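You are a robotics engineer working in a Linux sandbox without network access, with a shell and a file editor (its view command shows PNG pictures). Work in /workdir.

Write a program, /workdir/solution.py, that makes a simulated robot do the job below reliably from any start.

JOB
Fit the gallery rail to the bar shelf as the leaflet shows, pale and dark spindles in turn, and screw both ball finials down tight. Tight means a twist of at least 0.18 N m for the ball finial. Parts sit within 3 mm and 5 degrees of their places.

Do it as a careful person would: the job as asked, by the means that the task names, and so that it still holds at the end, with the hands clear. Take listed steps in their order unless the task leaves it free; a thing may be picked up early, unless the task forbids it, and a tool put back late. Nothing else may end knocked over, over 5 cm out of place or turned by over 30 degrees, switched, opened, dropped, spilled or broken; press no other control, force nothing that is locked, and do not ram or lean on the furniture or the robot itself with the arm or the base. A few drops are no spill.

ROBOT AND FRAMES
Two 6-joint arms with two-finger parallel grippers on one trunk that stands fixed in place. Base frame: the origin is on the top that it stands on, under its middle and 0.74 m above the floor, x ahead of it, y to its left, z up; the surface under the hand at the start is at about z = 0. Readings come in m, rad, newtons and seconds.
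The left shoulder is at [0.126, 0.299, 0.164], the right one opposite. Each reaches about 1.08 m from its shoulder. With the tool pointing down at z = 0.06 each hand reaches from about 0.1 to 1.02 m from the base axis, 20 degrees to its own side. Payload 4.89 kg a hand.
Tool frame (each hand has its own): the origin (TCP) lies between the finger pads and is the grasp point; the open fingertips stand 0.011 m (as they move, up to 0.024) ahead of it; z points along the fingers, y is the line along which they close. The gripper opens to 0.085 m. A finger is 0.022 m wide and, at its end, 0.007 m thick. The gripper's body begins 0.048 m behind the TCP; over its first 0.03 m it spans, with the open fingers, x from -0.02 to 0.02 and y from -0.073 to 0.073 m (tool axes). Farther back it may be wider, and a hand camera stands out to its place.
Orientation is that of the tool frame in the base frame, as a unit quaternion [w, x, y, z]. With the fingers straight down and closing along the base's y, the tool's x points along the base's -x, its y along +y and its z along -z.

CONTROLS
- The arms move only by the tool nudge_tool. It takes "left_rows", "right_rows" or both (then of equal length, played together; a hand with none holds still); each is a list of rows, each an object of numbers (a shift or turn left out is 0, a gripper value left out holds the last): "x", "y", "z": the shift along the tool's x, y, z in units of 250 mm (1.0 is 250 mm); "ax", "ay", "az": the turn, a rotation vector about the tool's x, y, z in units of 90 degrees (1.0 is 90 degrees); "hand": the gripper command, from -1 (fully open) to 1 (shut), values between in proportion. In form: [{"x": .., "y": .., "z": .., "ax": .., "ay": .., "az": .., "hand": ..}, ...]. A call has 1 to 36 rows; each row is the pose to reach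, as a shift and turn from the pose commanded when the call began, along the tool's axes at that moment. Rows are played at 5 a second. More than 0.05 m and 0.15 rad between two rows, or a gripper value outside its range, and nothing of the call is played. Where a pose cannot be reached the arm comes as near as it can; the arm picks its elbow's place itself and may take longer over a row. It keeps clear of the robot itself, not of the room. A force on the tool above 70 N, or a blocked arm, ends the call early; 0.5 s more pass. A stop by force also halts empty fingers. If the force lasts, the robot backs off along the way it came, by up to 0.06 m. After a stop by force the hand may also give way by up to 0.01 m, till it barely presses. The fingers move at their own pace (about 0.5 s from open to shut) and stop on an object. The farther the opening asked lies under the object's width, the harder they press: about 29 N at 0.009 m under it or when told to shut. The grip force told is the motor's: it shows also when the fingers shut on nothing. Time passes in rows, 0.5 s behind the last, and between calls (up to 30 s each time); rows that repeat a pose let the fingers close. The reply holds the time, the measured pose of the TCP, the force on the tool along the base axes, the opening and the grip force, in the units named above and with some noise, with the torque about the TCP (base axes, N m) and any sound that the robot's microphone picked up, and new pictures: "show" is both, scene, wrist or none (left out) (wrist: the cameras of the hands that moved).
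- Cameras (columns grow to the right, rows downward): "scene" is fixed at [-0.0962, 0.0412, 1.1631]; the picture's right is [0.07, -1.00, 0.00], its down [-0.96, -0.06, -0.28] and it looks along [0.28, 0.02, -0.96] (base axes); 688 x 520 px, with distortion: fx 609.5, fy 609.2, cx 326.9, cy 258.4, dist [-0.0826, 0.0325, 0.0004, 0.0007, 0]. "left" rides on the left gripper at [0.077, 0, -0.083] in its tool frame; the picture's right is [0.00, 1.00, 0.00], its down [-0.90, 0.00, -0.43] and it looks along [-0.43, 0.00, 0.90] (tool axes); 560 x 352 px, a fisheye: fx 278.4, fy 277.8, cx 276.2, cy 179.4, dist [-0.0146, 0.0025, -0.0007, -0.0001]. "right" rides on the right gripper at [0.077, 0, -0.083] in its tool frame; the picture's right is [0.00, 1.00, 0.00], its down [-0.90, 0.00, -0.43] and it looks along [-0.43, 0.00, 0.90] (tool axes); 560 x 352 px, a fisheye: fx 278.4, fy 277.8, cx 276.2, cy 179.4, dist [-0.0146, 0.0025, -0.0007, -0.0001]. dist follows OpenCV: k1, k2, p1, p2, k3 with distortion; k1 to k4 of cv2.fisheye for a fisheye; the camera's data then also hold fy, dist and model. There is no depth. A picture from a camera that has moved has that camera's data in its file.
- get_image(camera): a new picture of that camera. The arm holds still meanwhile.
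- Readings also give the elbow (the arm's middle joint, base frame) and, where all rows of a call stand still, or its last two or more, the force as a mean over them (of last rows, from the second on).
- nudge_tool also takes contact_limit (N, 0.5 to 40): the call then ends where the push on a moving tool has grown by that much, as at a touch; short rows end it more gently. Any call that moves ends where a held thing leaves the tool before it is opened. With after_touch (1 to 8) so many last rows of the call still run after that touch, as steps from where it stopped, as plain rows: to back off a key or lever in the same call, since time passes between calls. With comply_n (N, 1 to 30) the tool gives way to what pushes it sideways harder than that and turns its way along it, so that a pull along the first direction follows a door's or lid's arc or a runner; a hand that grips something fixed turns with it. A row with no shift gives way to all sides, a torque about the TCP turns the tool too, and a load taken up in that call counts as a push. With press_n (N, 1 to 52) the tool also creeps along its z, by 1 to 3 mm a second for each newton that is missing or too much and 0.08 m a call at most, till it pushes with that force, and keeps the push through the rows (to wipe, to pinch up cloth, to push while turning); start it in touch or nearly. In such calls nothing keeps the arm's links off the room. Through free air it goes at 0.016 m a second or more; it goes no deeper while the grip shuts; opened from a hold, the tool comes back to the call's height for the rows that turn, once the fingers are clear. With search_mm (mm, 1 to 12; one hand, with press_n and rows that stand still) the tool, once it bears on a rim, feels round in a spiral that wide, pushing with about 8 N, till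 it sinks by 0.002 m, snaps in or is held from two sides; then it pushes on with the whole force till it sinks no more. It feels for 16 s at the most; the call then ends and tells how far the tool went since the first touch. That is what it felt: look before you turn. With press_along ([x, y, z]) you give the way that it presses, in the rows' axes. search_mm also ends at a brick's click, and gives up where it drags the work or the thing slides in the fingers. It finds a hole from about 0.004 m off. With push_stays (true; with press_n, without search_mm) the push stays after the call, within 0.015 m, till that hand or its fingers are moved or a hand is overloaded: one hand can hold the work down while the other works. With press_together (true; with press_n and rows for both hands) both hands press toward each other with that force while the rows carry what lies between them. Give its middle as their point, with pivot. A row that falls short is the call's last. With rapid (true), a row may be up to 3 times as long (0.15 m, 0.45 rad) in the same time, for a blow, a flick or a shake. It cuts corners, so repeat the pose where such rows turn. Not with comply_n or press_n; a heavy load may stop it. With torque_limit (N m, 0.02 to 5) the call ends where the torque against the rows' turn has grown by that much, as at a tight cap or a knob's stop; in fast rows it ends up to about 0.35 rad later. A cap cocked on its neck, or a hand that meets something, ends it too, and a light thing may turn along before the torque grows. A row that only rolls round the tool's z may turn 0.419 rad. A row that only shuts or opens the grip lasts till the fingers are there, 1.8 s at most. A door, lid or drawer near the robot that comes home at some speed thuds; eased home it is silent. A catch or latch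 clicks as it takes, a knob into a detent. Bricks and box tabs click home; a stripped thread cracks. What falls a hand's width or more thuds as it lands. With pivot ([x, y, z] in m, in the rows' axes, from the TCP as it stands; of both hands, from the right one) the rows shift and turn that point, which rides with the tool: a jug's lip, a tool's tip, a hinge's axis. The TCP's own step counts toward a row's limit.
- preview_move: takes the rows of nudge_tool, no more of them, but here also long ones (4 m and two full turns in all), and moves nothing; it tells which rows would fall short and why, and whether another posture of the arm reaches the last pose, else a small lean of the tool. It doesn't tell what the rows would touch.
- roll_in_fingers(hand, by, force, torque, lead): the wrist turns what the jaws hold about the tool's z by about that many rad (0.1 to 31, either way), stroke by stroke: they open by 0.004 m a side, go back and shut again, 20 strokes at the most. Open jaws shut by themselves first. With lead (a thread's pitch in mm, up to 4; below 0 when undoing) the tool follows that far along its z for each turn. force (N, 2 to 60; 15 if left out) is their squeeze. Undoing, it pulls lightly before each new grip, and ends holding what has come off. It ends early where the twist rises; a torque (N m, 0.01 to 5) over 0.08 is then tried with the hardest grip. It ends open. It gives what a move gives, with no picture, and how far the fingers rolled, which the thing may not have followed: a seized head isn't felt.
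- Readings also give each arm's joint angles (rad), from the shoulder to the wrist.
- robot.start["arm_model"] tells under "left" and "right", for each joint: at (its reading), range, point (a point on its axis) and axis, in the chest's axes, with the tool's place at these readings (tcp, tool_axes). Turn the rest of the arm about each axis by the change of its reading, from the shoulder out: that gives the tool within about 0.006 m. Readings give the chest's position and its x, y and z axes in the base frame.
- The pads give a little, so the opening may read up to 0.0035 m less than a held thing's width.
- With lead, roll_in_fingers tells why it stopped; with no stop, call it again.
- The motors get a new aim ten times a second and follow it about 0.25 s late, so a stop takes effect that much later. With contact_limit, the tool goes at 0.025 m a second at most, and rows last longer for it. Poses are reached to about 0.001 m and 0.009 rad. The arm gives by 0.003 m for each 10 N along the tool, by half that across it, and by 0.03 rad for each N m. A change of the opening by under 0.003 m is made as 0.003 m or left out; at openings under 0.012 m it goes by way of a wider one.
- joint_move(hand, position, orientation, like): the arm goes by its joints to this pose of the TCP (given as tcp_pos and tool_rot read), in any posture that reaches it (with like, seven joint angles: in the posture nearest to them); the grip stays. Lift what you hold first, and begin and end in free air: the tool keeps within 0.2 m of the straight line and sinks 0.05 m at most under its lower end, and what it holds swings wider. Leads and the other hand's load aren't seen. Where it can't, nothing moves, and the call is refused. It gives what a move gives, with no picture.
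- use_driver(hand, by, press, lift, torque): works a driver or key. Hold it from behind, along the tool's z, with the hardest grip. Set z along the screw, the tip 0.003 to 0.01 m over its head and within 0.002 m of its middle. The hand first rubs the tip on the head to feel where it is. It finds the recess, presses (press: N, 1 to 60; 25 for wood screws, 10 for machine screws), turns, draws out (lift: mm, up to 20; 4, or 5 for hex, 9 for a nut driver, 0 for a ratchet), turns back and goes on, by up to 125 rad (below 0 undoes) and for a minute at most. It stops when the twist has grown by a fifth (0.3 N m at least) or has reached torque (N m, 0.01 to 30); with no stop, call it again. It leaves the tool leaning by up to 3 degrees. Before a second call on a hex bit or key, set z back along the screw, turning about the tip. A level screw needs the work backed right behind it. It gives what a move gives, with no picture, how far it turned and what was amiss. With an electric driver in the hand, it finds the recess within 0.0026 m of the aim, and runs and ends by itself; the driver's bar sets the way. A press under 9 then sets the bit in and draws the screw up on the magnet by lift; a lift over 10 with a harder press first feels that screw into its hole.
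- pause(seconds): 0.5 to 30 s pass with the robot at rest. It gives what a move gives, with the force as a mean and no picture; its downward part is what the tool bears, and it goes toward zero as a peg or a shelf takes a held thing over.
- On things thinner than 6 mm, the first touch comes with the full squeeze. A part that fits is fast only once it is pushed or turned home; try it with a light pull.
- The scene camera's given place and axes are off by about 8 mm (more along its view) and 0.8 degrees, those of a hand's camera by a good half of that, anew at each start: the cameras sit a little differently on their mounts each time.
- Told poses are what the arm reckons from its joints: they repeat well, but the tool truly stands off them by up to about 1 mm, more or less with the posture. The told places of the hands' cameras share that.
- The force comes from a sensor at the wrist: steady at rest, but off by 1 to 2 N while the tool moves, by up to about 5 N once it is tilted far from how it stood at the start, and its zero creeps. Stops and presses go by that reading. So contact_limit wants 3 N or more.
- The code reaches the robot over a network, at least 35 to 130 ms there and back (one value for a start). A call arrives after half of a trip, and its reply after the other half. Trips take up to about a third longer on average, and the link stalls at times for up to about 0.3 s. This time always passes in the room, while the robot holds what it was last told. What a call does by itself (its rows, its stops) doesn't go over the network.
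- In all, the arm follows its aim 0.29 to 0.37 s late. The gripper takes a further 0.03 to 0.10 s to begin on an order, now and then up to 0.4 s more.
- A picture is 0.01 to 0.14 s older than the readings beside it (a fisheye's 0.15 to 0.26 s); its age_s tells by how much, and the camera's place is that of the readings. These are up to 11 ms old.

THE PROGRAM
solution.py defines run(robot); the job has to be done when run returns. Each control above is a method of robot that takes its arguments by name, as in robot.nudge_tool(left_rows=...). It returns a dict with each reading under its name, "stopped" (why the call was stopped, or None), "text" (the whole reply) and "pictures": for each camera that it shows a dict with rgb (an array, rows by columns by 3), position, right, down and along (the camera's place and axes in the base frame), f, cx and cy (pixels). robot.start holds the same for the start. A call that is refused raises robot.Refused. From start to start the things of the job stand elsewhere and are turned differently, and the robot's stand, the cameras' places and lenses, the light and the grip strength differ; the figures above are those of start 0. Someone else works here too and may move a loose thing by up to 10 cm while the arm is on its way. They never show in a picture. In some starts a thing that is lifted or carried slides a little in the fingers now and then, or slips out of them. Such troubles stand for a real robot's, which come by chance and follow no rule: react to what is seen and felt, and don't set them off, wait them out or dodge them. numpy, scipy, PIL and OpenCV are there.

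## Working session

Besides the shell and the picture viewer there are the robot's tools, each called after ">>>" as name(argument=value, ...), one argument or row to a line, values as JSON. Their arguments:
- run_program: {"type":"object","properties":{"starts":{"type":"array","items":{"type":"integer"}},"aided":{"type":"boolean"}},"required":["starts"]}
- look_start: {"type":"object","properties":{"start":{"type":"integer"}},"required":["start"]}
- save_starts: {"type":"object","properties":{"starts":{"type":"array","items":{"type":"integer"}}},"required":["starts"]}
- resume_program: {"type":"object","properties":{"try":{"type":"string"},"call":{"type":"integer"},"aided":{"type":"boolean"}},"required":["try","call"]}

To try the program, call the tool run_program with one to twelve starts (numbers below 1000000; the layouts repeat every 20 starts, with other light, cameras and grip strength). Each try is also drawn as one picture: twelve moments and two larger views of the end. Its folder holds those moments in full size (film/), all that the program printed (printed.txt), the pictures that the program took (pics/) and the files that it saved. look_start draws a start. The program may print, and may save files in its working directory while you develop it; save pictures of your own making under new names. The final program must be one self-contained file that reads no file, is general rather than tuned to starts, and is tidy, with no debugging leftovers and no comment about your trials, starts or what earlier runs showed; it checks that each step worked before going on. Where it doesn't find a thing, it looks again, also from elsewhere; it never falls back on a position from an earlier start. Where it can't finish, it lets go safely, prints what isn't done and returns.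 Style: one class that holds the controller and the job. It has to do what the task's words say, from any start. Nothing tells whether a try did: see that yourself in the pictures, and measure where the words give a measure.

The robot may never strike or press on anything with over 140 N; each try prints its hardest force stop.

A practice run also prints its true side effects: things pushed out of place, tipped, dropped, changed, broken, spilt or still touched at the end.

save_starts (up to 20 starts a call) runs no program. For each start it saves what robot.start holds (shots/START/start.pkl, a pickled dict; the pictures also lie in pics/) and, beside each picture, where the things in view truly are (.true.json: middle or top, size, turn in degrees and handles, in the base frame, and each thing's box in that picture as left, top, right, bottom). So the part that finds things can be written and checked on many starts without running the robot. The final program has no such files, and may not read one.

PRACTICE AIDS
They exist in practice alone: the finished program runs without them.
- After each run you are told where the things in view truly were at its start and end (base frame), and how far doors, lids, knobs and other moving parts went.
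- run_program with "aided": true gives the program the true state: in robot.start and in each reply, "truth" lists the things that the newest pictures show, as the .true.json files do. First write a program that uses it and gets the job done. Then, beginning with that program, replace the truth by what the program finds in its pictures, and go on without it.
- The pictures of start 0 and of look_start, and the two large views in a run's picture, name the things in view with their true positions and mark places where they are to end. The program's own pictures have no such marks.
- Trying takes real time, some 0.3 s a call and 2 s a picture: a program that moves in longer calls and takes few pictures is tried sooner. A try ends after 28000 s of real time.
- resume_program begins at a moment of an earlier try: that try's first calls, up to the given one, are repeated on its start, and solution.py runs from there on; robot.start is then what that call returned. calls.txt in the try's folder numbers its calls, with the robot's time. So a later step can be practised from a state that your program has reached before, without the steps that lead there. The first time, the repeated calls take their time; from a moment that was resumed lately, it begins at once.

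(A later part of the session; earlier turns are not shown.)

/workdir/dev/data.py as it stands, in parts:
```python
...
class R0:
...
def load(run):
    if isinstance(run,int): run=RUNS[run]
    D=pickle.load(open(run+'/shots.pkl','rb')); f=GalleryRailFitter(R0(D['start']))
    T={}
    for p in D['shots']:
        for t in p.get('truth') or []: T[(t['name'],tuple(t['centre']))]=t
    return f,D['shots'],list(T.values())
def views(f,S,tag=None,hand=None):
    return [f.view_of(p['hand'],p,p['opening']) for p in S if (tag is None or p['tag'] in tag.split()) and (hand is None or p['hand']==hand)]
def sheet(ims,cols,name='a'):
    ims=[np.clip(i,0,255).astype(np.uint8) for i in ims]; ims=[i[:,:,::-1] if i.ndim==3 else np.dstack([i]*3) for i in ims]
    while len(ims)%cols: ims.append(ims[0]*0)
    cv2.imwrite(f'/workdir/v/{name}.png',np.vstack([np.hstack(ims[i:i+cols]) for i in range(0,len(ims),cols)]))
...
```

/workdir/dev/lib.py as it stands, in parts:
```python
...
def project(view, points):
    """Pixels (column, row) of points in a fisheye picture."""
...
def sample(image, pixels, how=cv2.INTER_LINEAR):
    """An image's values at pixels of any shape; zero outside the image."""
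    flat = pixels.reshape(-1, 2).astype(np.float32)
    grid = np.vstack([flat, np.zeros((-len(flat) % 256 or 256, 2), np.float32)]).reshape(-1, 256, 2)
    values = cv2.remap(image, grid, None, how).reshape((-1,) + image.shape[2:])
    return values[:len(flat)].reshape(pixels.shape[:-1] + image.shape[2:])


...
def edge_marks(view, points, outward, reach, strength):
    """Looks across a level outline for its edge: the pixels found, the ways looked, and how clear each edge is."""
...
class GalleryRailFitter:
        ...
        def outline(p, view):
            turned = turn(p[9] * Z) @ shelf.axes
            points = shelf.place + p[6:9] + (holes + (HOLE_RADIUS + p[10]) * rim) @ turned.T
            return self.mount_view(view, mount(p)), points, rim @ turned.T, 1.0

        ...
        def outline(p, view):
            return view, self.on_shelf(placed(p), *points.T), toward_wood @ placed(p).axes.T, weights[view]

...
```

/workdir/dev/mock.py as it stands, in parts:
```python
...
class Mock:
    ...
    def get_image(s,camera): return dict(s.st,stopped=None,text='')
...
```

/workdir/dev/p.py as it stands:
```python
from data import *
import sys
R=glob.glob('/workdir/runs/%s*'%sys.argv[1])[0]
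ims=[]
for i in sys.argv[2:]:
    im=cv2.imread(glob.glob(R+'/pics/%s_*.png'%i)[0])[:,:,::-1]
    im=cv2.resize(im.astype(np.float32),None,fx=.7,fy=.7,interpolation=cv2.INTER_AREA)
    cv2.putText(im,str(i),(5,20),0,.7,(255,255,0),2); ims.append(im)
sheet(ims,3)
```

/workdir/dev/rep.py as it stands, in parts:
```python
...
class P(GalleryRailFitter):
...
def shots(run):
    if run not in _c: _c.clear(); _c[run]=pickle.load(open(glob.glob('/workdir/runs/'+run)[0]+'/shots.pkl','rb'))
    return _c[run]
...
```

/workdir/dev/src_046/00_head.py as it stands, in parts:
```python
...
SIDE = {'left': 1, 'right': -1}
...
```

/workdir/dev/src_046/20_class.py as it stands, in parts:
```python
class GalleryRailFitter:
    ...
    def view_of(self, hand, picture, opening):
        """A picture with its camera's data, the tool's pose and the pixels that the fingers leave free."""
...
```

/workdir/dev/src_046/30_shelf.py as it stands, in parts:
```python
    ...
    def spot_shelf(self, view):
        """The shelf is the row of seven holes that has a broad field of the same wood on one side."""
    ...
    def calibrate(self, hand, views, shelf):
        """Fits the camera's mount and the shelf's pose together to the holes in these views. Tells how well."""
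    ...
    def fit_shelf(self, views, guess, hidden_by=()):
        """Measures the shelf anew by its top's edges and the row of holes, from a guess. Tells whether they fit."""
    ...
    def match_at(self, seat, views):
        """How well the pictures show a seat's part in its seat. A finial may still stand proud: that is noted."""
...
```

View /workdir/v/a.png

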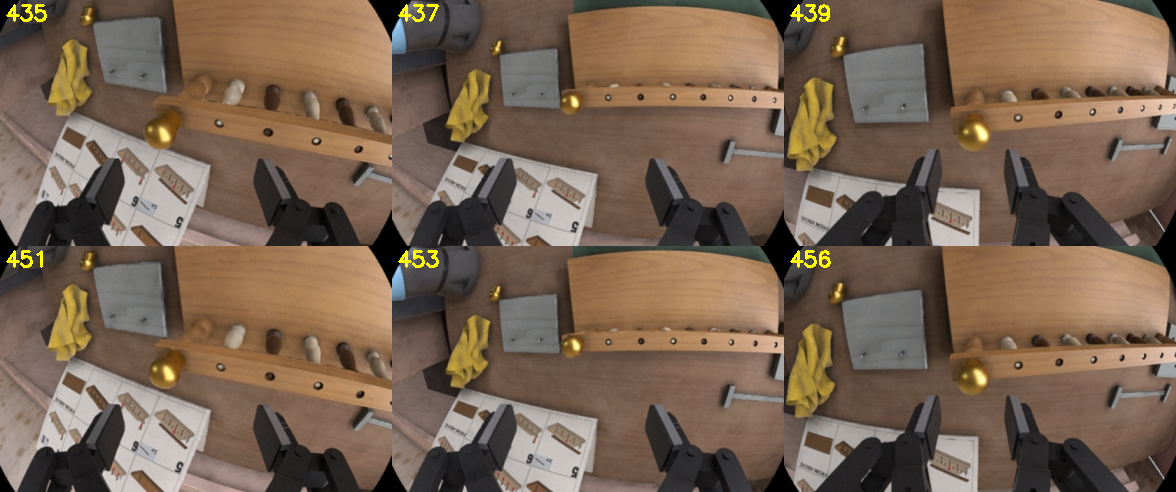

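```bash
cd /workdir/dev && cat > pv.py <<'E'
# views from the pics/ folder of any run (also tidy builds)
from rep import *
import json,os
def pic(R,n):
    fn=glob.glob(R+'/pics/%03d_*.png'%n)[0]; p=json.load(open(fn[:-4]+'.json')); p['rgb']=cv2.imread(fn)[:,:,::-1]; p['hand']=fn[:-4].split('_')[-1]; return p
def numbers(R,hand=None): return sorted(int(os.path.basename(f).split('_')[0]) for f in glob.glob(R+'/pics/*_%s.png'%(hand or '*')) if '000_' not in f)
def setup(run):
    R=glob.glob('/workdir/runs/%s*'%run)[0]
    f=P(R0(shots('045_start8')['start'])); f.T=[]; f.R=R; f.unseen=[]
    f.v=lambda n,o=.085:(lambda p:f.view_of(p['hand'],p,o))(pic(R,n))
    for hand in SIDE:
        V=[f.v(n) for n in numbers(R,hand)[:5]]; sh=f.spot_shelf(V[0]); f.calibrate(hand,V,sh); f.shelf=sh; f.shelf_level[hand]=sh.place[2]
    for s in f.seats: s.along*=np.sign(f.shelf.axes[1,0])
    return f
E
cat > t28.py <<'E'
from pv import *
f=setup('046_start807')
for s in f.seats[:11]: s.filled=True
seat=f.seats[10]
for n,o in ((435,.085),(437,.085),(439,.043),(451,.085),(453,.085),(456,.043),(463,.043)):
    v=f.v(n,o); print(n,end=' '); f.fit_shelf([v],f.shelf); print('    match',round(f.match_at(seat,[v]),2),seat.proud)
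E
python t28.py; cat ../src/12_fit.py
```

```text
calibrated left 1.0 [-1.2369  2.5327 -1.071  -1.1401 13.2962 -9.9827  1.3263  7.5712 -0.8017 11.7358 -0.271 ] [0.2193 0.0986 0.0332]
calibrated right 1.0 [-3.3456  1.3778  7.8239 -3.2922 -4.6025  4.2018  2.7309 -1.408   0.0864 -3.5832 -0.2872] [0.2187 0.099  0.0341]
435 shelf 0.65 [-1.6747 -0.8366 -0.8882] 1.19
    match 0.7 0.005
437 shelf 0.83 [ 0.6258 -0.7226  0.    ] -0.65
    match 0.79 0.006
439 shelf 0.76 [-0.109   0.3651  0.    ] 0.2
    match 0.78 0.006
451 shelf 0.58 [-1.135   1.4374  0.    ] 0.41
    match 0.72 -0.001
453 shelf 0.79 [-0.9349  1.3061  0.    ] -0.34
    match 0.79 0.003
456 shelf 0.6 [ 0.2037 -0.0662  0.    ] 0.44
    match 0.77 0.001
463 shelf 0.58 [-0.0149  0.3579  0.    ] 0.48
    match 0.78 0.001


def patches(view, grid):
    """The picture laid out on a grid of points, and where it has anything to show."""
    pixels = project(view, grid)
    return sample(view.rgb, pixels), sample(view.free, pixels) > 0.99


def ring(radius, count):
    angles = np.arange(count) * 2 * np.pi / count
    return radius * np.column_stack([np.cos(angles), np.sin(angles), np.zeros(count)])


def dark_spots(view, grid, radius):
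    """Where a level grid of 1 mm shows holes: spots much darker than all of a ring round them."""
    rgb, seen = patches(view, grid)
    red = cv2.GaussianBlur(rgb[..., 0], (0, 0), 1.2) + 4
    size = round(radius * 1000)
    rim = cv2.circle(np.zeros((2 * size + 1,) * 2, np.uint8), (size, size), size, 1)
    depth = cv2.GaussianBlur(np.maximum(1 - red / cv2.erode(red * seen + 1, rim), 0), (0, 0), 1)
    return grid[(depth > 0.25) & (depth == cv2.dilate(depth, np.ones((11, 11))))]


def rows_of_holes(spots, count):
    """(middle, direction) of each straight row of so many spots, one pitch apart."""
    rows, tree = [], cKDTree(spots)
    for a, b in combinations(spots, 2):
        if abs(np.linalg.norm(b - a) / (PITCH * (count - 1)) - 1) < 0.05:
            misses, nearest = tree.query(np.linspace(a, b, count))
            if misses.max() < 0.003:
                rows.append((spots[nearest].mean(0), unit(b - a)))
    return rows


def edge_marks(view, points, outward, reach, strength):
    """Looks across a level outline for its edge: the pixels found, the ways looked, and how clear each edge is."""
    pixels = project(view, points)
    across = unit(project(view, points + 1e-4 * np.cross(Z, outward)) - pixels) @ np.array([[0, 1], [-1, 0]])
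    steps = np.arange(-reach - 1.5, reach + 1.6, 0.5)
    lines = pixels[:, None] + across[:, None] * steps[:, None]
    colours = sample(view.rgb, lines)
    score = strength(colours[:, :-4], colours[:, 4:])
    steps = steps[2:-2]
    best = np.argmax(score[:, 1:-1] * (1 - 0.3 * (steps[1:-1] / reach) ** 2), 1) + 1
    before, peak, after = (score[np.arange(len(score)), best + k] for k in (-1, 0, 1))
    shift = steps[best] + np.clip(0.25 * (before - after) / np.minimum(before - 2 * peak + after, -1e-6), -0.5, 0.5)
    seen = sample(view.free, lines).min(1) > 0.99
    return pixels + across * shift[:, None], across, np.clip(peak, 0, 1) * seen


def fit_outline(views, outline, spread, reaches, strength, start=None):
    """Fits parameters, each zero within its spread, so that outline(parameters, view) lies on the pictures' edges.

    The outline gives the view to use, points, their outward directions and weights. Returns the parameters and the
    share of the outline that lies on a clear edge.
    """
    found = np.zeros(len(spread)) if start is None else start / spread
    for reach in reaches:
        marks = []
        for view in views:
            view, points, outward, weights = outline(found * spread, view)
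            pixels, across, clear = edge_marks(view, points, outward, reach, strength)
            marks.append((pixels, across, clear * weights, weights * (sample(view.free, pixels) > 0.99)))

        def misses(scaled):
            outlines = (outline(scaled * spread, view) for view in views)
            return np.concatenate([((project(view, points) - pixels) * across).sum(1)
                                   for (view, points, *_), (pixels, across, *_) in zip(outlines, marks)])

        clear = np.concatenate([mark[2] for mark in marks])
        for _ in range(3):
            miss = misses(found)
            slopes = np.column_stack([misses(found + 1e-3 * step) - miss for step in np.eye(len(found))]) / 1e-3
            weights = clear / (1 + (miss / max(reach / 3, 0.6)) ** 2)
            found = found - np.linalg.solve(slopes.T @ (slopes * weights[:, None]) + np.eye(len(found)),
                                            slopes.T @ (miss * weights) + found)
    on_edge = np.minimum(2 * clear, 1) * (np.abs(misses(found)) < 1)
    return found * spread, on_edge.sum() / max(sum(mark[3].sum() for mark in marks), 1)


def darker_inside(inner, outer):
    return 2 * (outer[..., 0] - inner[..., 0]) / (outer[..., 0].max(1, keepdims=True) + 10)
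```

```bash
cd /workdir/dev && cat > t29.py <<'E'
from pv import *
import lib
f=setup('046_start807')
for s in f.seats[:11]: s.filled=True
orig=lib.fit_outline; ims=[]
def spy(views,outline,spread,reaches,strength,start=None):
    p,sh=orig(views,outline,spread,reaches,strength,start)
    v,pts,out,w=outline(p,views[0]); px,ac,cl=edge_marks(v,pts,out,1.5,strength); q=project(v,pts)
    im=cv2.resize(v.rgb,None,fx=2,fy=2,interpolation=cv2.INTER_CUBIC)
    for a,b,c,ww,d in zip(q,px,cl,w,ac):
        if ww and sample(v.free,a[None])[0]>.99:
            col=(0,255,0) if c>.4 and abs((a-b)@d)<1 else (255,255,0) if c>.15 and abs((a-b)@d)<1 else (255,0,0)
            cv2.circle(im,tuple((a*2+.5).astype(int)),1,col,-1)
    ims.append(im[:460]); return p,sh
lib.fit_outline=spy
for n,o in ((451,.085),(456,.043)):
    f.fit_shelf([f.v(n,o)],f.shelf)
sheet(ims,1)
E
python t29.py | tail -2
```

```text
shelf 0.58 [-2.2051  0.2664 -0.8882] 1.11
shelf 0.59 [-1.8912  0.0048 -0.8882] 0.83
```

View /workdir/v/a.png

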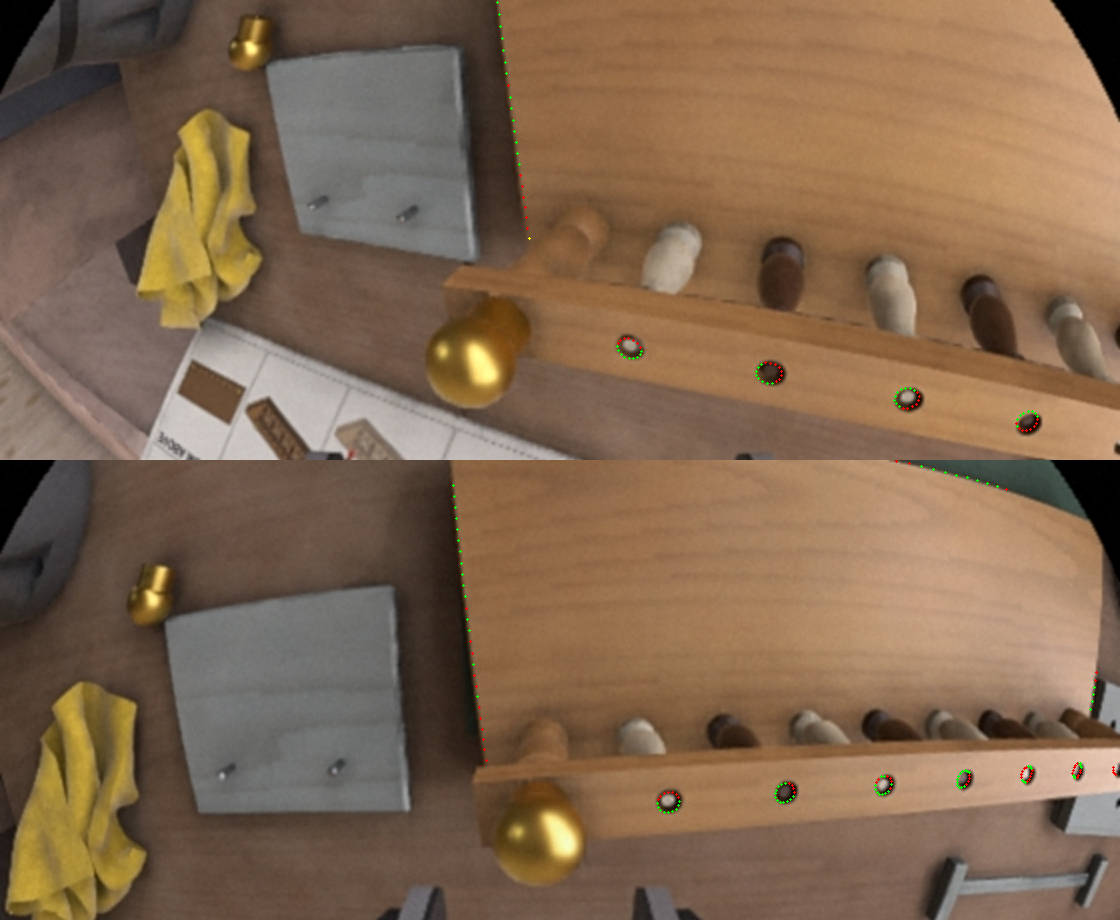

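```bash
cd /workdir; awk '$1>50 && $1<200' runs/046_start818/calls.txt | awk '{printf "%s:%s%s ", $1,$2,($4=="get_image"?"P":"")}'; echo; ls runs/046_start818/pics | grep png | tr '\n' ' ' | sed 's/.png//g; s/_right/r/g; s/_left/l/g' | cut -c1-700
```

```text
51:178.1 52:178.1P 53:183.7 54:183.8P 55:187.2 56:188.3 57:190.1 58:198.1 59:206.0 60:209.0 61:209.0P 62:210.4 63:213.9 64:215.2 65:217.2 66:219.9 67:221.1 68:222.8 69:228.5 70:228.5P 71:235.2 72:235.3P 73:243.4 74:244.3 75:244.4P 76:249.3 77:249.3P 78:254.6 79:254.6P 80:258.0 81:259.2 82:260.9 83:264.9 84:264.9P 85:266.3 86:267.5 87:268.6 88:270.6 89:273.1 90:277.4 91:280.5 92:283.3 93:284.4 94:286.4 95:291.5 96:291.5P 97:299.6 98:305.2 99:305.2P 100:313.4 101:316.1 102:316.2P 103:320.0 104:320.0P 105:323.4 106:324.6 107:326.3 108:330.9 109:331.0P 110:332.4 111:335.7 112:337.1 113:338.2 114:339.4 115:341.4 116:344.2 117:345.4 118:347.1 119:349.9 120:350.0P 121:354.0 122:354.1P 123:362.1 124:368.3 125:368.4P 126:376.5 127:378.2 128:378.3P 129:386.5 130:393.0 131:393.1P 132:396.5 133:397.6 134:399.4 135:404.5 136:404.6P 137:406.0 138:409.3 139:410.6 140:411.8 141:412.9 142:414.9 143:416.3 144:418.2 145:420.2 146:421.4 147:423.1 148:426.5 149:426.6P 150:429.8 151:429.9P 152:434.2 153:434.2P 154:440.5 155:440.6P 156:447.5 157:447.6P 158:450.9 159:452.1 160:454.1 161:462.1 162:469.6 163:469.6P 164:471.0 165:472.2 166:475.5 167:476.9 168:478.1 169:479.2 170:481.2 171:483.1 172:485.1 173:487.0 174:489.0 175:490.9 176:492.9 177:494.2 178:496.8 179:497.9 180:499.7 181:503.7 182:503.7P 183:505.8 184:505.8P 185:512.2 186:512.2P 187:520.3 188:525.2 189:525.3P 190:527.3 191:527.4P 192:533.3 193:533.3P 194:536.8 195:536.9P 196:540.1 197:540.1P 198:542.3 199:542.4P 
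000l 000r 000_scene 008l 010l 013l 020l 023l 026l 028l 030l 035l 040r 042r 045r 051r 054r 056r 059r 061r 063r 066r 068r 071r 073r 082r 092r 095r 098r 101r 103r 109r 122r 126r 130r 132r 137r 149r 152r 155r 159r 162r 168r 182r 184r 186r 189r 191r 198r 218r 220r 222r 226r 228r 230r 232r 234r 236r 238r 242l 245l 247l 250l 253l 256l 259l 262l 264l 267l 269l 273l 276l 278l 281l 285l 287l 289l 292l 295l 297l 300l 303l 306l 309l 311l 313l 317l 319l 321l 324l 326l 330l 333l 335l 337l 341l 343l 345l 348l 351l 353l 357l 359l 361l 364l 366l 368l 372l 375l 377l 380l 382l 384l 388l 390l 392l 395l 397l 400l 404l 406l 408l 411l 413l 415l 418l 421l 423l 426l 429l 431l 434l 436l 438l 442l 444l 446l 449l 451l 
```

View /workdir/runs/046_start818/film.png

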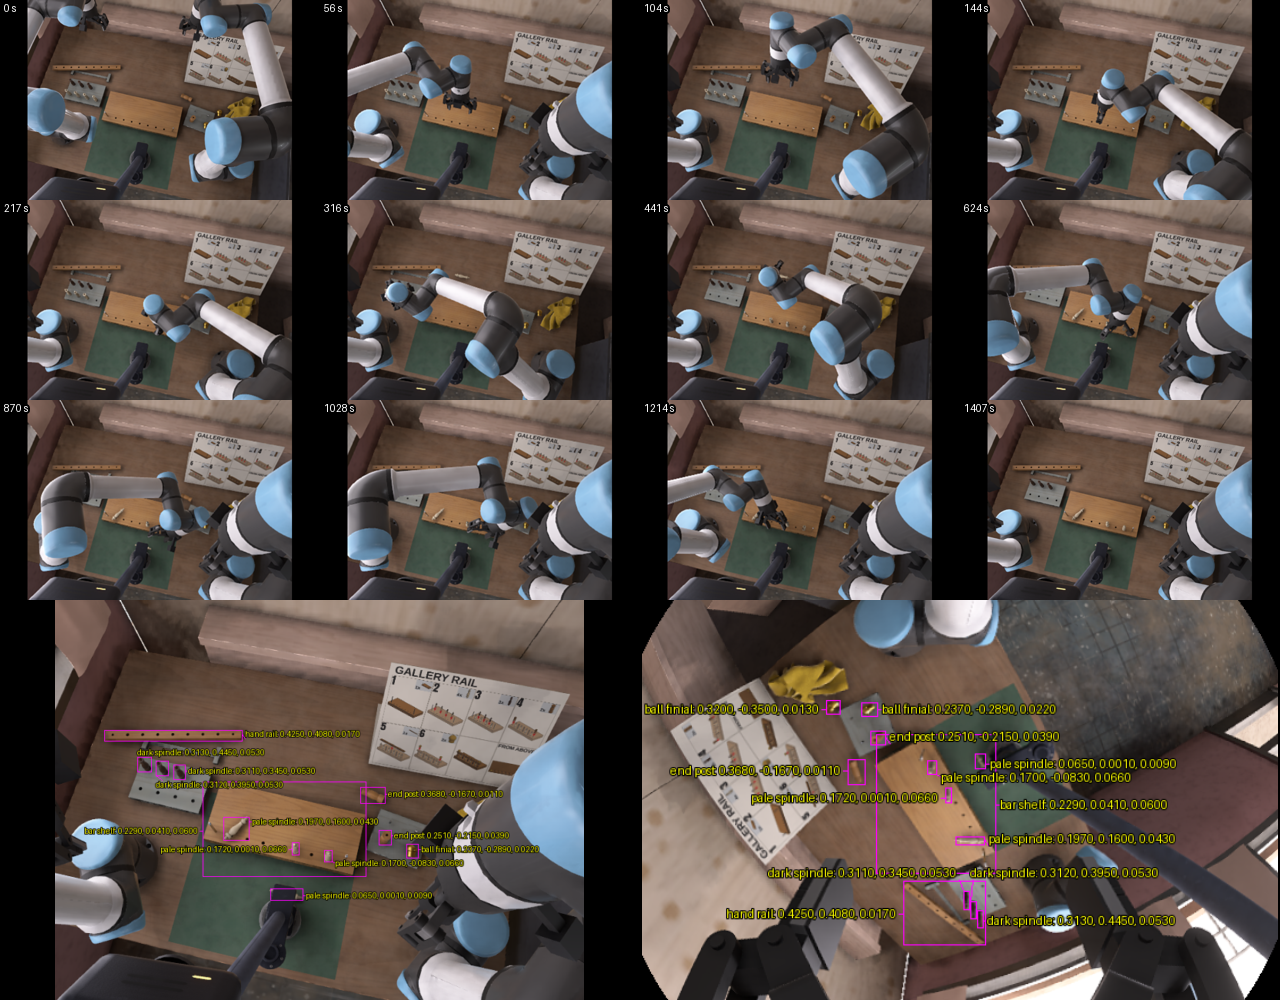

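```bash
cd /workdir/dev && python p.py 046_start818 109 122 168 182 186 191 198 218 220
```

```text
(no output)
```

View /workdir/v/a.png

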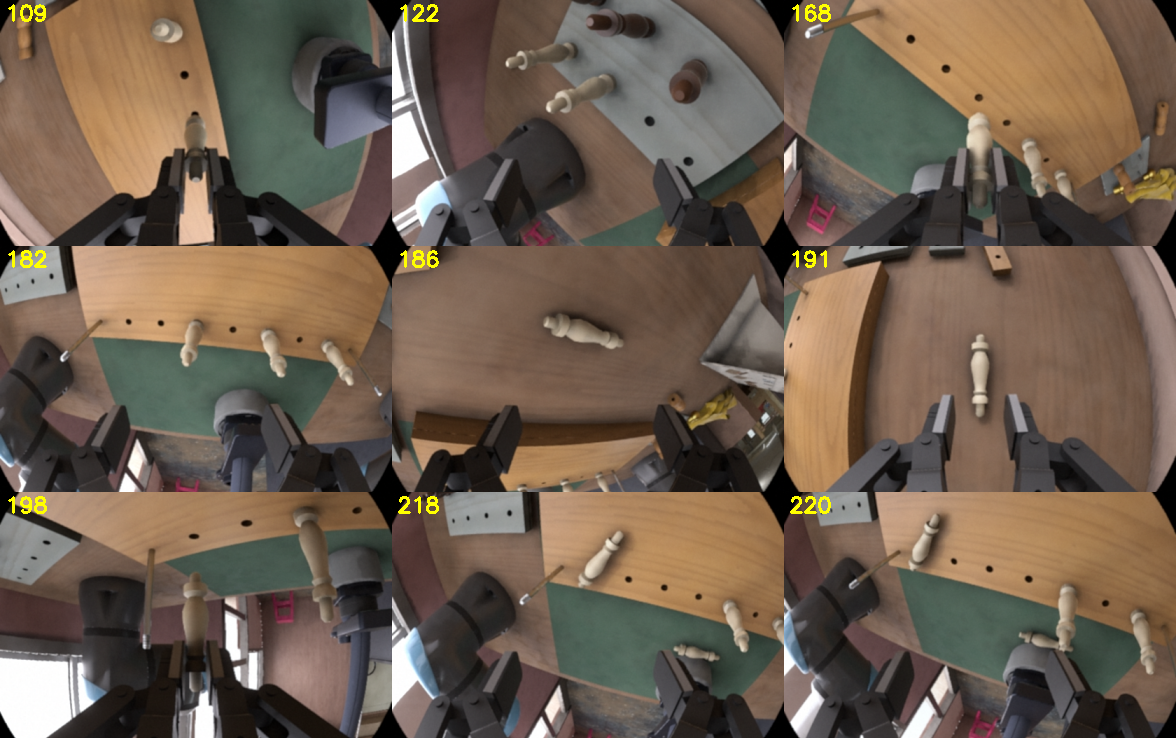

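```bash
cd /workdir && cat > dev/probe.py <<'E'
import numpy as np
def run(robot):
    s = robot.start
    for h in ('left', 'right'):
        if s[h + '_tcp_pos'][2] < 0.3: print(h, s[h + '_tcp_pos'], s[h + '_tool_rot'], s[h + '_contact_force'], s[h + '_gripper_width'], s.get('stopped'))
    print([l for l in s['text'].split('\n') if 'sound' in l or 'heard' in l])
    T = {}
    for c in ('scene', 'right'):
        for t in robot.get_image(camera=c).get('truth') or []:
            if 'pale' in t['name'] or 'shelf' in t['name']: T[tuple(t['centre'])] = (t['name'][:4], t['centre'], t.get('tilt'))
    print(*T.values())
E
cp dev/probe.py solution.py
```

```text
(no output)
```

>>> resume_program(
  try="046_start818",
  call=176,
  aided=true,
)

```text
start 818: the program ran to its end; ended at 493 s after 2 calls; force stops 0; side effects: gr spindle4 is still touched; picture: runs/047_start818/film.png
truly, at the start (base frame, m): bar shelf middle [0.228, 0.041, 0.06], turned -91.0 degrees; pale spindle middle [0.253, 0.447, 0.053], turned -91.0 degrees; dark spindle middle [0.313, 0.445, 0.053], turned -91.0 degrees; pale spindle middle [0.252, 0.397, 0.053], turned -91.0 degrees; dark spindle middle [0.312, 0.395, 0.053], turned -91.0 degrees; pale spindle middle [0.251, 0.347, 0.053], turned -91.0 degrees; dark spindle middle [0.311, 0.345, 0.053], turned -91.0 degrees; pale spindle middle [0.25, 0.297, 0.053], turned -91.0 degrees; end post middle [0.368, -0.167, 0.011], turned -15.0 degrees; end post middle [0.251, -0.215, 0.039], turned -28.0 degrees; hand rail middle [0.425, 0.408, 0.017], turned 103.0 degrees; ball finial middle [0.237, -0.289, 0.022], turned 131.0 degrees; ball finial middle [0.32, -0.35, 0.013], turned -96.0 degrees; rail rest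 middle [0.395, 0.375, 0.007], turned -91.0 degrees; gallery rail leaflet middle [0.557, -0.349, 0.133], turned -89.0 degrees; spindle block middle [0.281, 0.371, 0.011], turned -91.0 degrees
truly, at the end (base frame, m): bar shelf middle [0.228, 0.041, 0.06], turned -91.0 degrees; pale spindle middle [0.174, 0.084, 0.066], turned -16.0 degrees; dark spindle middle [0.313, 0.445, 0.053], turned -91.0 degrees; pale spindle middle [0.172, 0.0, 0.066], turned -31.0 degrees; dark spindle middle [0.312, 0.395, 0.053], turned -91.0 degrees; pale spindle middle [0.178, 0.167, 0.075], turned 116.0 degrees; dark spindle middle [0.311, 0.345, 0.053], turned -91.0 degrees; pale spindle middle [0.17, -0.083, 0.066], turned 28.0 degrees; end post middle [0.368, -0.167, 0.011], turned -15.0 degrees; hand rail middle [0.425, 0.408, 0.017], turned 103.0 degrees; spindle block middle [0.281, 0.371, 0.011], turned -91.0 degrees; rail rest middle [0.395, 0.375, 0.007], turned -91.0 degrees; peg board middle [0.267, -0.254, 0.012], turned -99.0 degrees
right [0.1962, 0.157, 0.1026] [-0.121, 0.856, -0.226, -0.448] [-0.8, 0.8, 3.4] 0.0148 None
[]
('bar ', [0.228, 0.041, 0.06], 0) ('pale', [0.174, 0.084, 0.066], 0) ('pale', [0.172, 0.0, 0.066], 0) ('pale', [0.178, 0.167, 0.075], 3) ('pale', [0.17, -0.083, 0.066], 0)
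```

>>> resume_program(
  try="046_start818",
  call=178,
  aided=true,
)

```text
start 818: the program ran to its end; ended at 497 s after 2 calls; force stops 0; side effects: gr spindle4 is still touched; picture: runs/048_start818/film.png
truly, at the start (base frame, m): bar shelf middle [0.228, 0.041, 0.06], turned -91.0 degrees; pale spindle middle [0.253, 0.447, 0.053], turned -91.0 degrees; dark spindle middle [0.313, 0.445, 0.053], turned -91.0 degrees; pale spindle middle [0.252, 0.397, 0.053], turned -91.0 degrees; dark spindle middle [0.312, 0.395, 0.053], turned -91.0 degrees; pale spindle middle [0.251, 0.347, 0.053], turned -91.0 degrees; dark spindle middle [0.311, 0.345, 0.053], turned -91.0 degrees; pale spindle middle [0.25, 0.297, 0.053], turned -91.0 degrees; end post middle [0.368, -0.167, 0.011], turned -15.0 degrees; end post middle [0.251, -0.215, 0.039], turned -28.0 degrees; hand rail middle [0.425, 0.408, 0.017], turned 103.0 degrees; ball finial middle [0.237, -0.289, 0.022], turned 131.0 degrees; ball finial middle [0.32, -0.35, 0.013], turned -96.0 degrees; rail rest middle [0.395, 0.375, 0.007], turned -91.0 degrees; gallery rail leaflet middle [0.557, -0.349, 0.133], turned -89.0 degrees; spindle block middle [0.281, 0.371, 0.011], turned -91.0 degrees
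truly, at the end (base frame, m): bar shelf middle [0.228, 0.041, 0.06], turned -91.0 degrees; pale spindle middle [0.174, 0.084, 0.066], turned -16.0 degrees; dark spindle middle [0.313, 0.445, 0.053], turned -91.0 degrees; pale spindle middle [0.172, 0.0, 0.066], turned -31.0 degrees; dark spindle middle [0.312, 0.395, 0.053], turned -91.0 degrees; pale spindle middle [0.178, 0.167, 0.066], turned 116.0 degrees; dark spindle middle [0.311, 0.345, 0.053], turned -91.0 degrees; pale spindle middle [0.17, -0.083, 0.066], turned 28.0 degrees; end post middle [0.368, -0.167, 0.011], turned -15.0 degrees; end post middle [0.251, -0.215, 0.039], turned -28.0 degrees; hand rail middle [0.425, 0.408, 0.017], turned 103.0 degrees; ball finial middle [0.237, -0.289, 0.022], turned 131.0 degrees; ball finial middle [0.32, -0.35, 0.013], turned -96.0 degrees; spindle block middle [0.281, 0.371, 0.011], turned -91.0 degrees; rail rest middle [0.395, 0.375, 0.007], turned -91.0 degrees; peg board middle [0.267, -0.254, 0.012], turned -99.0 degrees
right [0.1964, 0.1572, 0.094] [-0.12, 0.857, -0.226, -0.447] [-1.3, 0.4, 0.8] 0.0148 stopped in row 9 (right hand): the force on the tool changed by as much as was asked; the commanded pose now lies on the row's line, as far along as the tool got
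[]
('bar ', [0.228, 0.041, 0.06], 0) ('pale', [0.174, 0.084, 0.066], 0) ('pale', [0.172, 0.0, 0.066], 0) ('pale', [0.178, 0.167, 0.066], 3) ('pale', [0.17, -0.083, 0.066], 0)
```

>>> resume_program(
  try="046_start818",
  call=180,
  aided=true,
)

```text
start 818: the program ran to its end; ended at 500 s after 2 calls; force stops 0; side effects: none; picture: runs/049_start818/film.png
truly, at the start (base frame, m): bar shelf middle [0.228, 0.041, 0.06], turned -91.0 degrees; pale spindle middle [0.253, 0.447, 0.053], turned -91.0 degrees; dark spindle middle [0.313, 0.445, 0.053], turned -91.0 degrees; pale spindle middle [0.252, 0.397, 0.053], turned -91.0 degrees; dark spindle middle [0.312, 0.395, 0.053], turned -91.0 degrees; pale spindle middle [0.251, 0.347, 0.053], turned -91.0 degrees; dark spindle middle [0.311, 0.345, 0.053], turned -91.0 degrees; pale spindle middle [0.25, 0.297, 0.053], turned -91.0 degrees; end post middle [0.368, -0.167, 0.011], turned -15.0 degrees; end post middle [0.251, -0.215, 0.039], turned -28.0 degrees; hand rail middle [0.425, 0.408, 0.017], turned 103.0 degrees; ball finial middle [0.237, -0.289, 0.022], turned 131.0 degrees; ball finial middle [0.32, -0.35, 0.013], turned -96.0 degrees; rail rest middle [0.395, 0.375, 0.007], turned -91.0 degrees; gallery rail leaflet middle [0.557, -0.349, 0.133], turned -89.0 degrees; spindle block middle [0.281, 0.371, 0.011], turned -91.0 degrees
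truly, at the end (base frame, m): bar shelf middle [0.229, 0.041, 0.06], turned -92.0 degrees; pale spindle middle [0.065, 0.001, 0.009], turned -4.0 degrees; dark spindle middle [0.313, 0.445, 0.053], turned -91.0 degrees; pale spindle middle [0.172, 0.001, 0.066], turned -31.0 degrees; dark spindle middle [0.312, 0.395, 0.053], turned -91.0 degrees; pale spindle middle [0.197, 0.16, 0.043], turned -119.0 degrees; dark spindle middle [0.311, 0.345, 0.053], turned -91.0 degrees; pale spindle middle [0.17, -0.083, 0.066], turned 28.0 degrees; end post middle [0.368, -0.167, 0.011], turned -15.0 degrees; end post middle [0.251, -0.215, 0.039], turned -28.0 degrees; hand rail middle [0.425, 0.408, 0.017], turned 103.0 degrees; ball finial middle [0.237, -0.289, 0.022], turned 131.0 degrees; ball finial middle [0.32, -0.35, 0.013], turned -96.0 degrees; spindle block middle [0.281, 0.371, 0.011], turned -91.0 degrees; rail rest middle [0.395, 0.375, 0.007], turned -91.0 degrees; peg board middle [0.267, -0.254, 0.012], turned -99.0 degrees
right [0.1962, 0.157, 0.1439] [-0.12, 0.857, -0.226, -0.447] [-0.8, -0.1, -0.9] 0.0245 None
[]
('bar ', [0.229, 0.041, 0.06], 0) ('pale', [0.065, 0.001, 0.009], 92) ('pale', [0.172, 0.001, 0.066], 0) ('pale', [0.197, 0.16, 0.043], 92) ('pale', [0.17, -0.083, 0.066], 0)
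```

>>> resume_program(
  try="046_start818",
  call=179,
  aided=true,
)

```text
start 818: the program ran to its end; ended at 498 s after 2 calls; force stops 0; side effects: none; picture: runs/050_start818/film.png
truly, at the start (base frame, m): bar shelf middle [0.228, 0.041, 0.06], turned -91.0 degrees; pale spindle middle [0.253, 0.447, 0.053], turned -91.0 degrees; dark spindle middle [0.313, 0.445, 0.053], turned -91.0 degrees; pale spindle middle [0.252, 0.397, 0.053], turned -91.0 degrees; dark spindle middle [0.312, 0.395, 0.053], turned -91.0 degrees; pale spindle middle [0.251, 0.347, 0.053], turned -91.0 degrees; dark spindle middle [0.311, 0.345, 0.053], turned -91.0 degrees; pale spindle middle [0.25, 0.297, 0.053], turned -91.0 degrees; end post middle [0.368, -0.167, 0.011], turned -15.0 degrees; end post middle [0.251, -0.215, 0.039], turned -28.0 degrees; hand rail middle [0.425, 0.408, 0.017], turned 103.0 degrees; ball finial middle [0.237, -0.289, 0.022], turned 131.0 degrees; ball finial middle [0.32, -0.35, 0.013], turned -96.0 degrees; rail rest middle [0.395, 0.375, 0.007], turned -91.0 degrees; gallery rail leaflet middle [0.557, -0.349, 0.133], turned -89.0 degrees; spindle block middle [0.281, 0.371, 0.011], turned -91.0 degrees
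truly, at the end (base frame, m): bar shelf middle [0.229, 0.041, 0.06], turned -92.0 degrees; pale spindle middle [0.061, 0.001, 0.009], turned -2.0 degrees; dark spindle middle [0.313, 0.445, 0.053], turned -91.0 degrees; pale spindle middle [0.172, 0.001, 0.066], turned -31.0 degrees; dark spindle middle [0.312, 0.395, 0.053], turned -91.0 degrees; pale spindle middle [0.197, 0.16, 0.043], turned -119.0 degrees; dark spindle middle [0.311, 0.345, 0.053], turned -91.0 degrees; pale spindle middle [0.17, -0.083, 0.066], turned 28.0 degrees; end post middle [0.368, -0.167, 0.011], turned -15.0 degrees; end post middle [0.251, -0.215, 0.039], turned -28.0 degrees; hand rail middle [0.425, 0.408, 0.017], turned 103.0 degrees; ball finial middle [0.237, -0.289, 0.022], turned 131.0 degrees; ball finial middle [0.32, -0.35, 0.013], turned -96.0 degrees; spindle block middle [0.281, 0.371, 0.011], turned -91.0 degrees; rail rest middle [0.395, 0.375, 0.007], turned -91.0 degrees; peg board middle [0.267, -0.254, 0.012], turned -99.0 degrees
right [0.1963, 0.1569, 0.0941] [-0.12, 0.857, -0.226, -0.447] [-0.7, 0.2, -0.1] 0.0245 None
[]
('bar ', [0.229, 0.041, 0.06], 0) ('pale', [0.072, 0.002, 0.009], 92) ('pale', [0.172, 0.001, 0.066], 0) ('pale', [0.197, 0.16, 0.043], 92) ('pale', [0.17, -0.083, 0.066], 0) ('pale', [0.065, 0.001, 0.009], 93)
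```

```bash
cd /workdir && cat src/10_geom.py | sed -n 1,200p | grep -n "def \|\"\"\"" ; grep -n "^def " src/14_parts.py | tr '\n' ' '; sed -n '/^def finger_reach/,/^def slant_cost/p' src/*.py | head -60; cat dev/t14.py
```

```text
4:def unit(v):
9:def turn(rotvec):
13:def turn_of(matrix):
17:def heading(angle):
21:def frame(z, x):
22:    """Axes (as columns) with this z, and x as near to the given one as it can be."""
28:def box(centre, axes, size):
32:def rod(a, b, radius):
33:    """A rod with round ends, as a box of no width with a radius."""
40:def distance_to(solid, points):
47:def finger_reach(opening):
48:    """How far the fingertips stand ahead of the TCP."""
53:def hand_balls(opening):
54:    """The fingers, then the gripper's body and its camera, as rows of (x, y, z, radius) in the tool frame."""
73:def project(view, points):
74:    """Pixels (column, row) of points in a fisheye picture."""
82:def sample(image, pixels, how=cv2.INTER_LINEAR):
83:    """An image's values at pixels of any shape; zero outside the image."""
90:def level_grid(xs, ys, z, step):
3:def materials(rgb, wood): 19:def part_at(kind, middle, axes): 23:def upright(axis): 28:def tilt_of(axes): 32:def inside(kind, middles, axes, eye, sight): 54:def inside_part(part, eye, sight): 58:def lowest(kind, axes): 67:def evidence(view, part, margin, step, known, anyhow=False): 87:def soft(depth, blur): 91:def settle(part, samples, blurs, free=(1,) * 6): 112:def gain(parts, samples, blur): 119:def match(part, samples): 129:def standing(kind, near): 136:def any_way_round(kind, near): 147:def fit_part(guesses, views, known): 168:def by_its_holes(rail, views): 198:def squared_up(part, samples): 215:def best_patch(level, grid, template, yaws): 231:def outlined(half, border=0.012): 239:def solid_of(part):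 247:def balls_of(part): 256:def spins_of(part): 265:def tool_for(part, hold): 271:def carried(hold, place, axes): 275:def hold_of(part, place, axes): 279:def pinched(part, lean, grip, shallow=0.0): 295:def graspable(part): 302:def resting(kind, spot, how): 315:def slant_cost(axes): 321:def is_good(move): def finger_reach(opening):
    """How far the fingertips stand ahead of the TCP."""
    return np.sqrt(0.057 ** 2 - (opening / 2 - 0.006) ** 2) - 0.0328


@cache
def hand_balls(opening):
    """The fingers, then the gripper's body and its camera, as rows of (x, y, z, radius) in the tool frame."""
    tip, half = finger_reach(opening), opening / 2
    fingers, body = [], [(0.085, 0, -0.095, 0.028), (0.05, 0, -0.115, 0.022)]
    for s in (1, -1):
        fingers += [(x, s * (half + 0.0035), tip - back, 0.0035)
                    for x in (-0.0078, 0, 0.0078) for back in (0.003, 0.01, 0.018, 0.026)]
        fingers += [(x, s * (half + 0.009), tip - back, 0.008) for x in (-0.005, 0.005) for back in (0.028, 0.04)]
        knuckle, root = np.array([half + 0.011, tip - 0.048]), np.array([0.047 + 0.3 * half, -0.058])
        for t in (0, 0.5, 1):
            y, z = knuckle + t * (root - knuckle)
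            body += [(x, s * y, z, 0.012) for x in (-0.007, 0.007)]
        body += [(x, s * (half + 0.0255), tip - 0.051, 0.007) for x in (-0.008, 0.008)]
        body += [(0, s * 0.042, -0.075, 0.022), (0, s * 0.015, -0.068, 0.021)]
    body += [(0, 0, z, 0.04) for z in (-0.095, -0.12, -0.145)]
    return np.array(fingers), np.array(body)


# ---------------------------------------------------------------- pictures

def project(view, points):
    """Pixels (column, row) of points in a fisheye picture."""
    c = (np.asarray(points) - view.eye) @ view.axes
    r = np.hypot(c[..., 0], c[..., 1]) + 1e-12
    t = np.arctan2(r, c[..., 2])
    bent = t * (1 + np.polyval(np.append(view.dist[::-1], 0), np.minimum(t * t, 2)))
    return c[..., :2] * (bent / r)[..., None] * view.focus + view.middle


def sample(image, pixels, how=cv2.INTER_LINEAR):
    """An image's values at pixels of any shape; zero outside the image."""
    flat = pixels.reshape(-1, 2).astype(np.float32)
    grid = np.vstack([flat, np.zeros((-len(flat) % 256 or 256, 2), np.float32)]).reshape(-1, 256, 2)
    values = cv2.remap(image, grid, None, how).reshape((-1,) + image.shape[2:])
    return values[:len(flat)].reshape(pixels.shape[:-1] + image.shape[2:])


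def level_grid(xs, ys, z, step):
    x, y = np.meshgrid(np.arange(*xs, step), np.arange(*ys, step), indexing='ij')
    return np.stack([x, y, np.full_like(x, z)], -1)


def patches(view, grid):
    """The picture laid out on a grid of points, and where it has anything to show."""
    pixels = project(view, grid)
    return sample(view.rgb, pixels), sample(view.free, pixels) > 0.99


def ring(radius, count):
    angles = np.arange(count) * 2 * np.pi / count
    return radius * np.column_stack([np.cos(angles), np.sin(angles), np.zeros(count)])


def dark_spots(view, grid, radius):
# recoverability of parts dropped anywhere against something (kinematic only)
from tp import *
def plan(f,p,seat):
    tr=''; stuck=0
    for it in range(1,8):
        m=f.next_move(SIDE,p,seat)
        if is_good(m): return tr+'take %s %.1f/%.1f'%(m.hand[0],m.take.cost,m.cost)
        o=it%2 and f.in_the_way(p,seat)
        if o:
            g=f.next_move(SIDE,o,None).goal; f.loose.remove(o); f.loose.append(g); tr+='aside %s %s; '%(o.kind.name,np.round(g.middle[:2]*1000)); continue
        for w in f.sweeps(p):
            hand,shift=w.hand,w.shift
            if w.cost<(m.take.cost+.5 if m else 99) and f.route(hand,PARKED,w.way.above) is not None: break
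        else: return tr+('POOR %.1f'%m.take.cost if m else 'STUCK')
        tr+='push %s %s; '%(hand[0],np.round(shift[:2]*1000)); p.middle=p.middle+shift
        if distance_to(solid_of(f.shelf_body()),p.middle*[1,1,0]+.01*Z)>0: p.middle[2]=lowest(p.kind,p.axes)
    return tr+'ENDLESS'
if __name__=='__main__': rng=np.random.default_rng(int(sys.argv[1])); N=int(sys.argv[2])
for n in map(int,sys.argv[3:]) if __name__=='__main__' else ():
    f=world(n); f.hand='right'; all_=sorted(f.loose,key=lambda p:-abs(p.middle[1]))
    for k in range(N):
        step=rng.choice([0,1,2,3,4,5,6,6,7,8,10,11])
        if n==11 and k==0: step=6
        for i,s in enumerate(f.seats): s.filled=i<step
        seat=f.seats[step]; kind=seat.kind
        f.loose=[]
        for K in (PALE,DARK,POST,RAIL,FINIAL):
            f.loose+=[p for p in all_ if p.kind is K][:max(sum(s.kind is K and not s.filled for s in f.seats)-(K is kind),0)]
        src=[p for p in all_ if p.kind is kind][0].middle
        while True:
            c=src+(f.seated(seat).middle-src)*rng.uniform(0,.7)+rng.normal(0,.07,3)*[1,1,0]
            ax=upright(heading(rng.uniform(0,6.28) if rng.random()<.5 else rng.integers(4)*np.pi/2+rng.normal(0,.05))+Z*(.16 if kind is FINIAL else -.04 if kind is not POST else 0))
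            if n==11 and k==0: c=np.array([.3305,.3365,0]); ax=upright(Y-.04*Z)
            d=distance_to(solid_of(f.shelf_body()),c*[1,1,0]+.01*Z); p=part_at(kind,np.append(c[:2],lowest(kind,ax)+(SHELF_TOP if d<0 else 0)),ax); B=balls_of(p)
            S=f.obstacles()+f.mast+list(f.bases.values()); S=[s for s in S if d>=0 or np.abs(s.half-SHELF.half).max()>1e-6]
            room=min((distance_to(s,B[:,:3])-B[:,3]).min() for s in S)
            if d>=0: room=min(room,(cKDTree(f.clutter.data[:,:2]).query(B[:,:2])[0]-B[:,3]).min())
            if 0<room<.01 or (n==11 and k==0): break
        f.loose.append(p); t=time.time()
        print(n,kind.name.split()[-1][:4],step,'on ' if d<0 else 'off',np.round(p.middle[:2]*1000),'yaw %d'%(np.arctan2(ax[1,2],ax[0,2])/DEG),plan(f,p,seat),'%.0fs'%(time.time()-t),flush=True)
```

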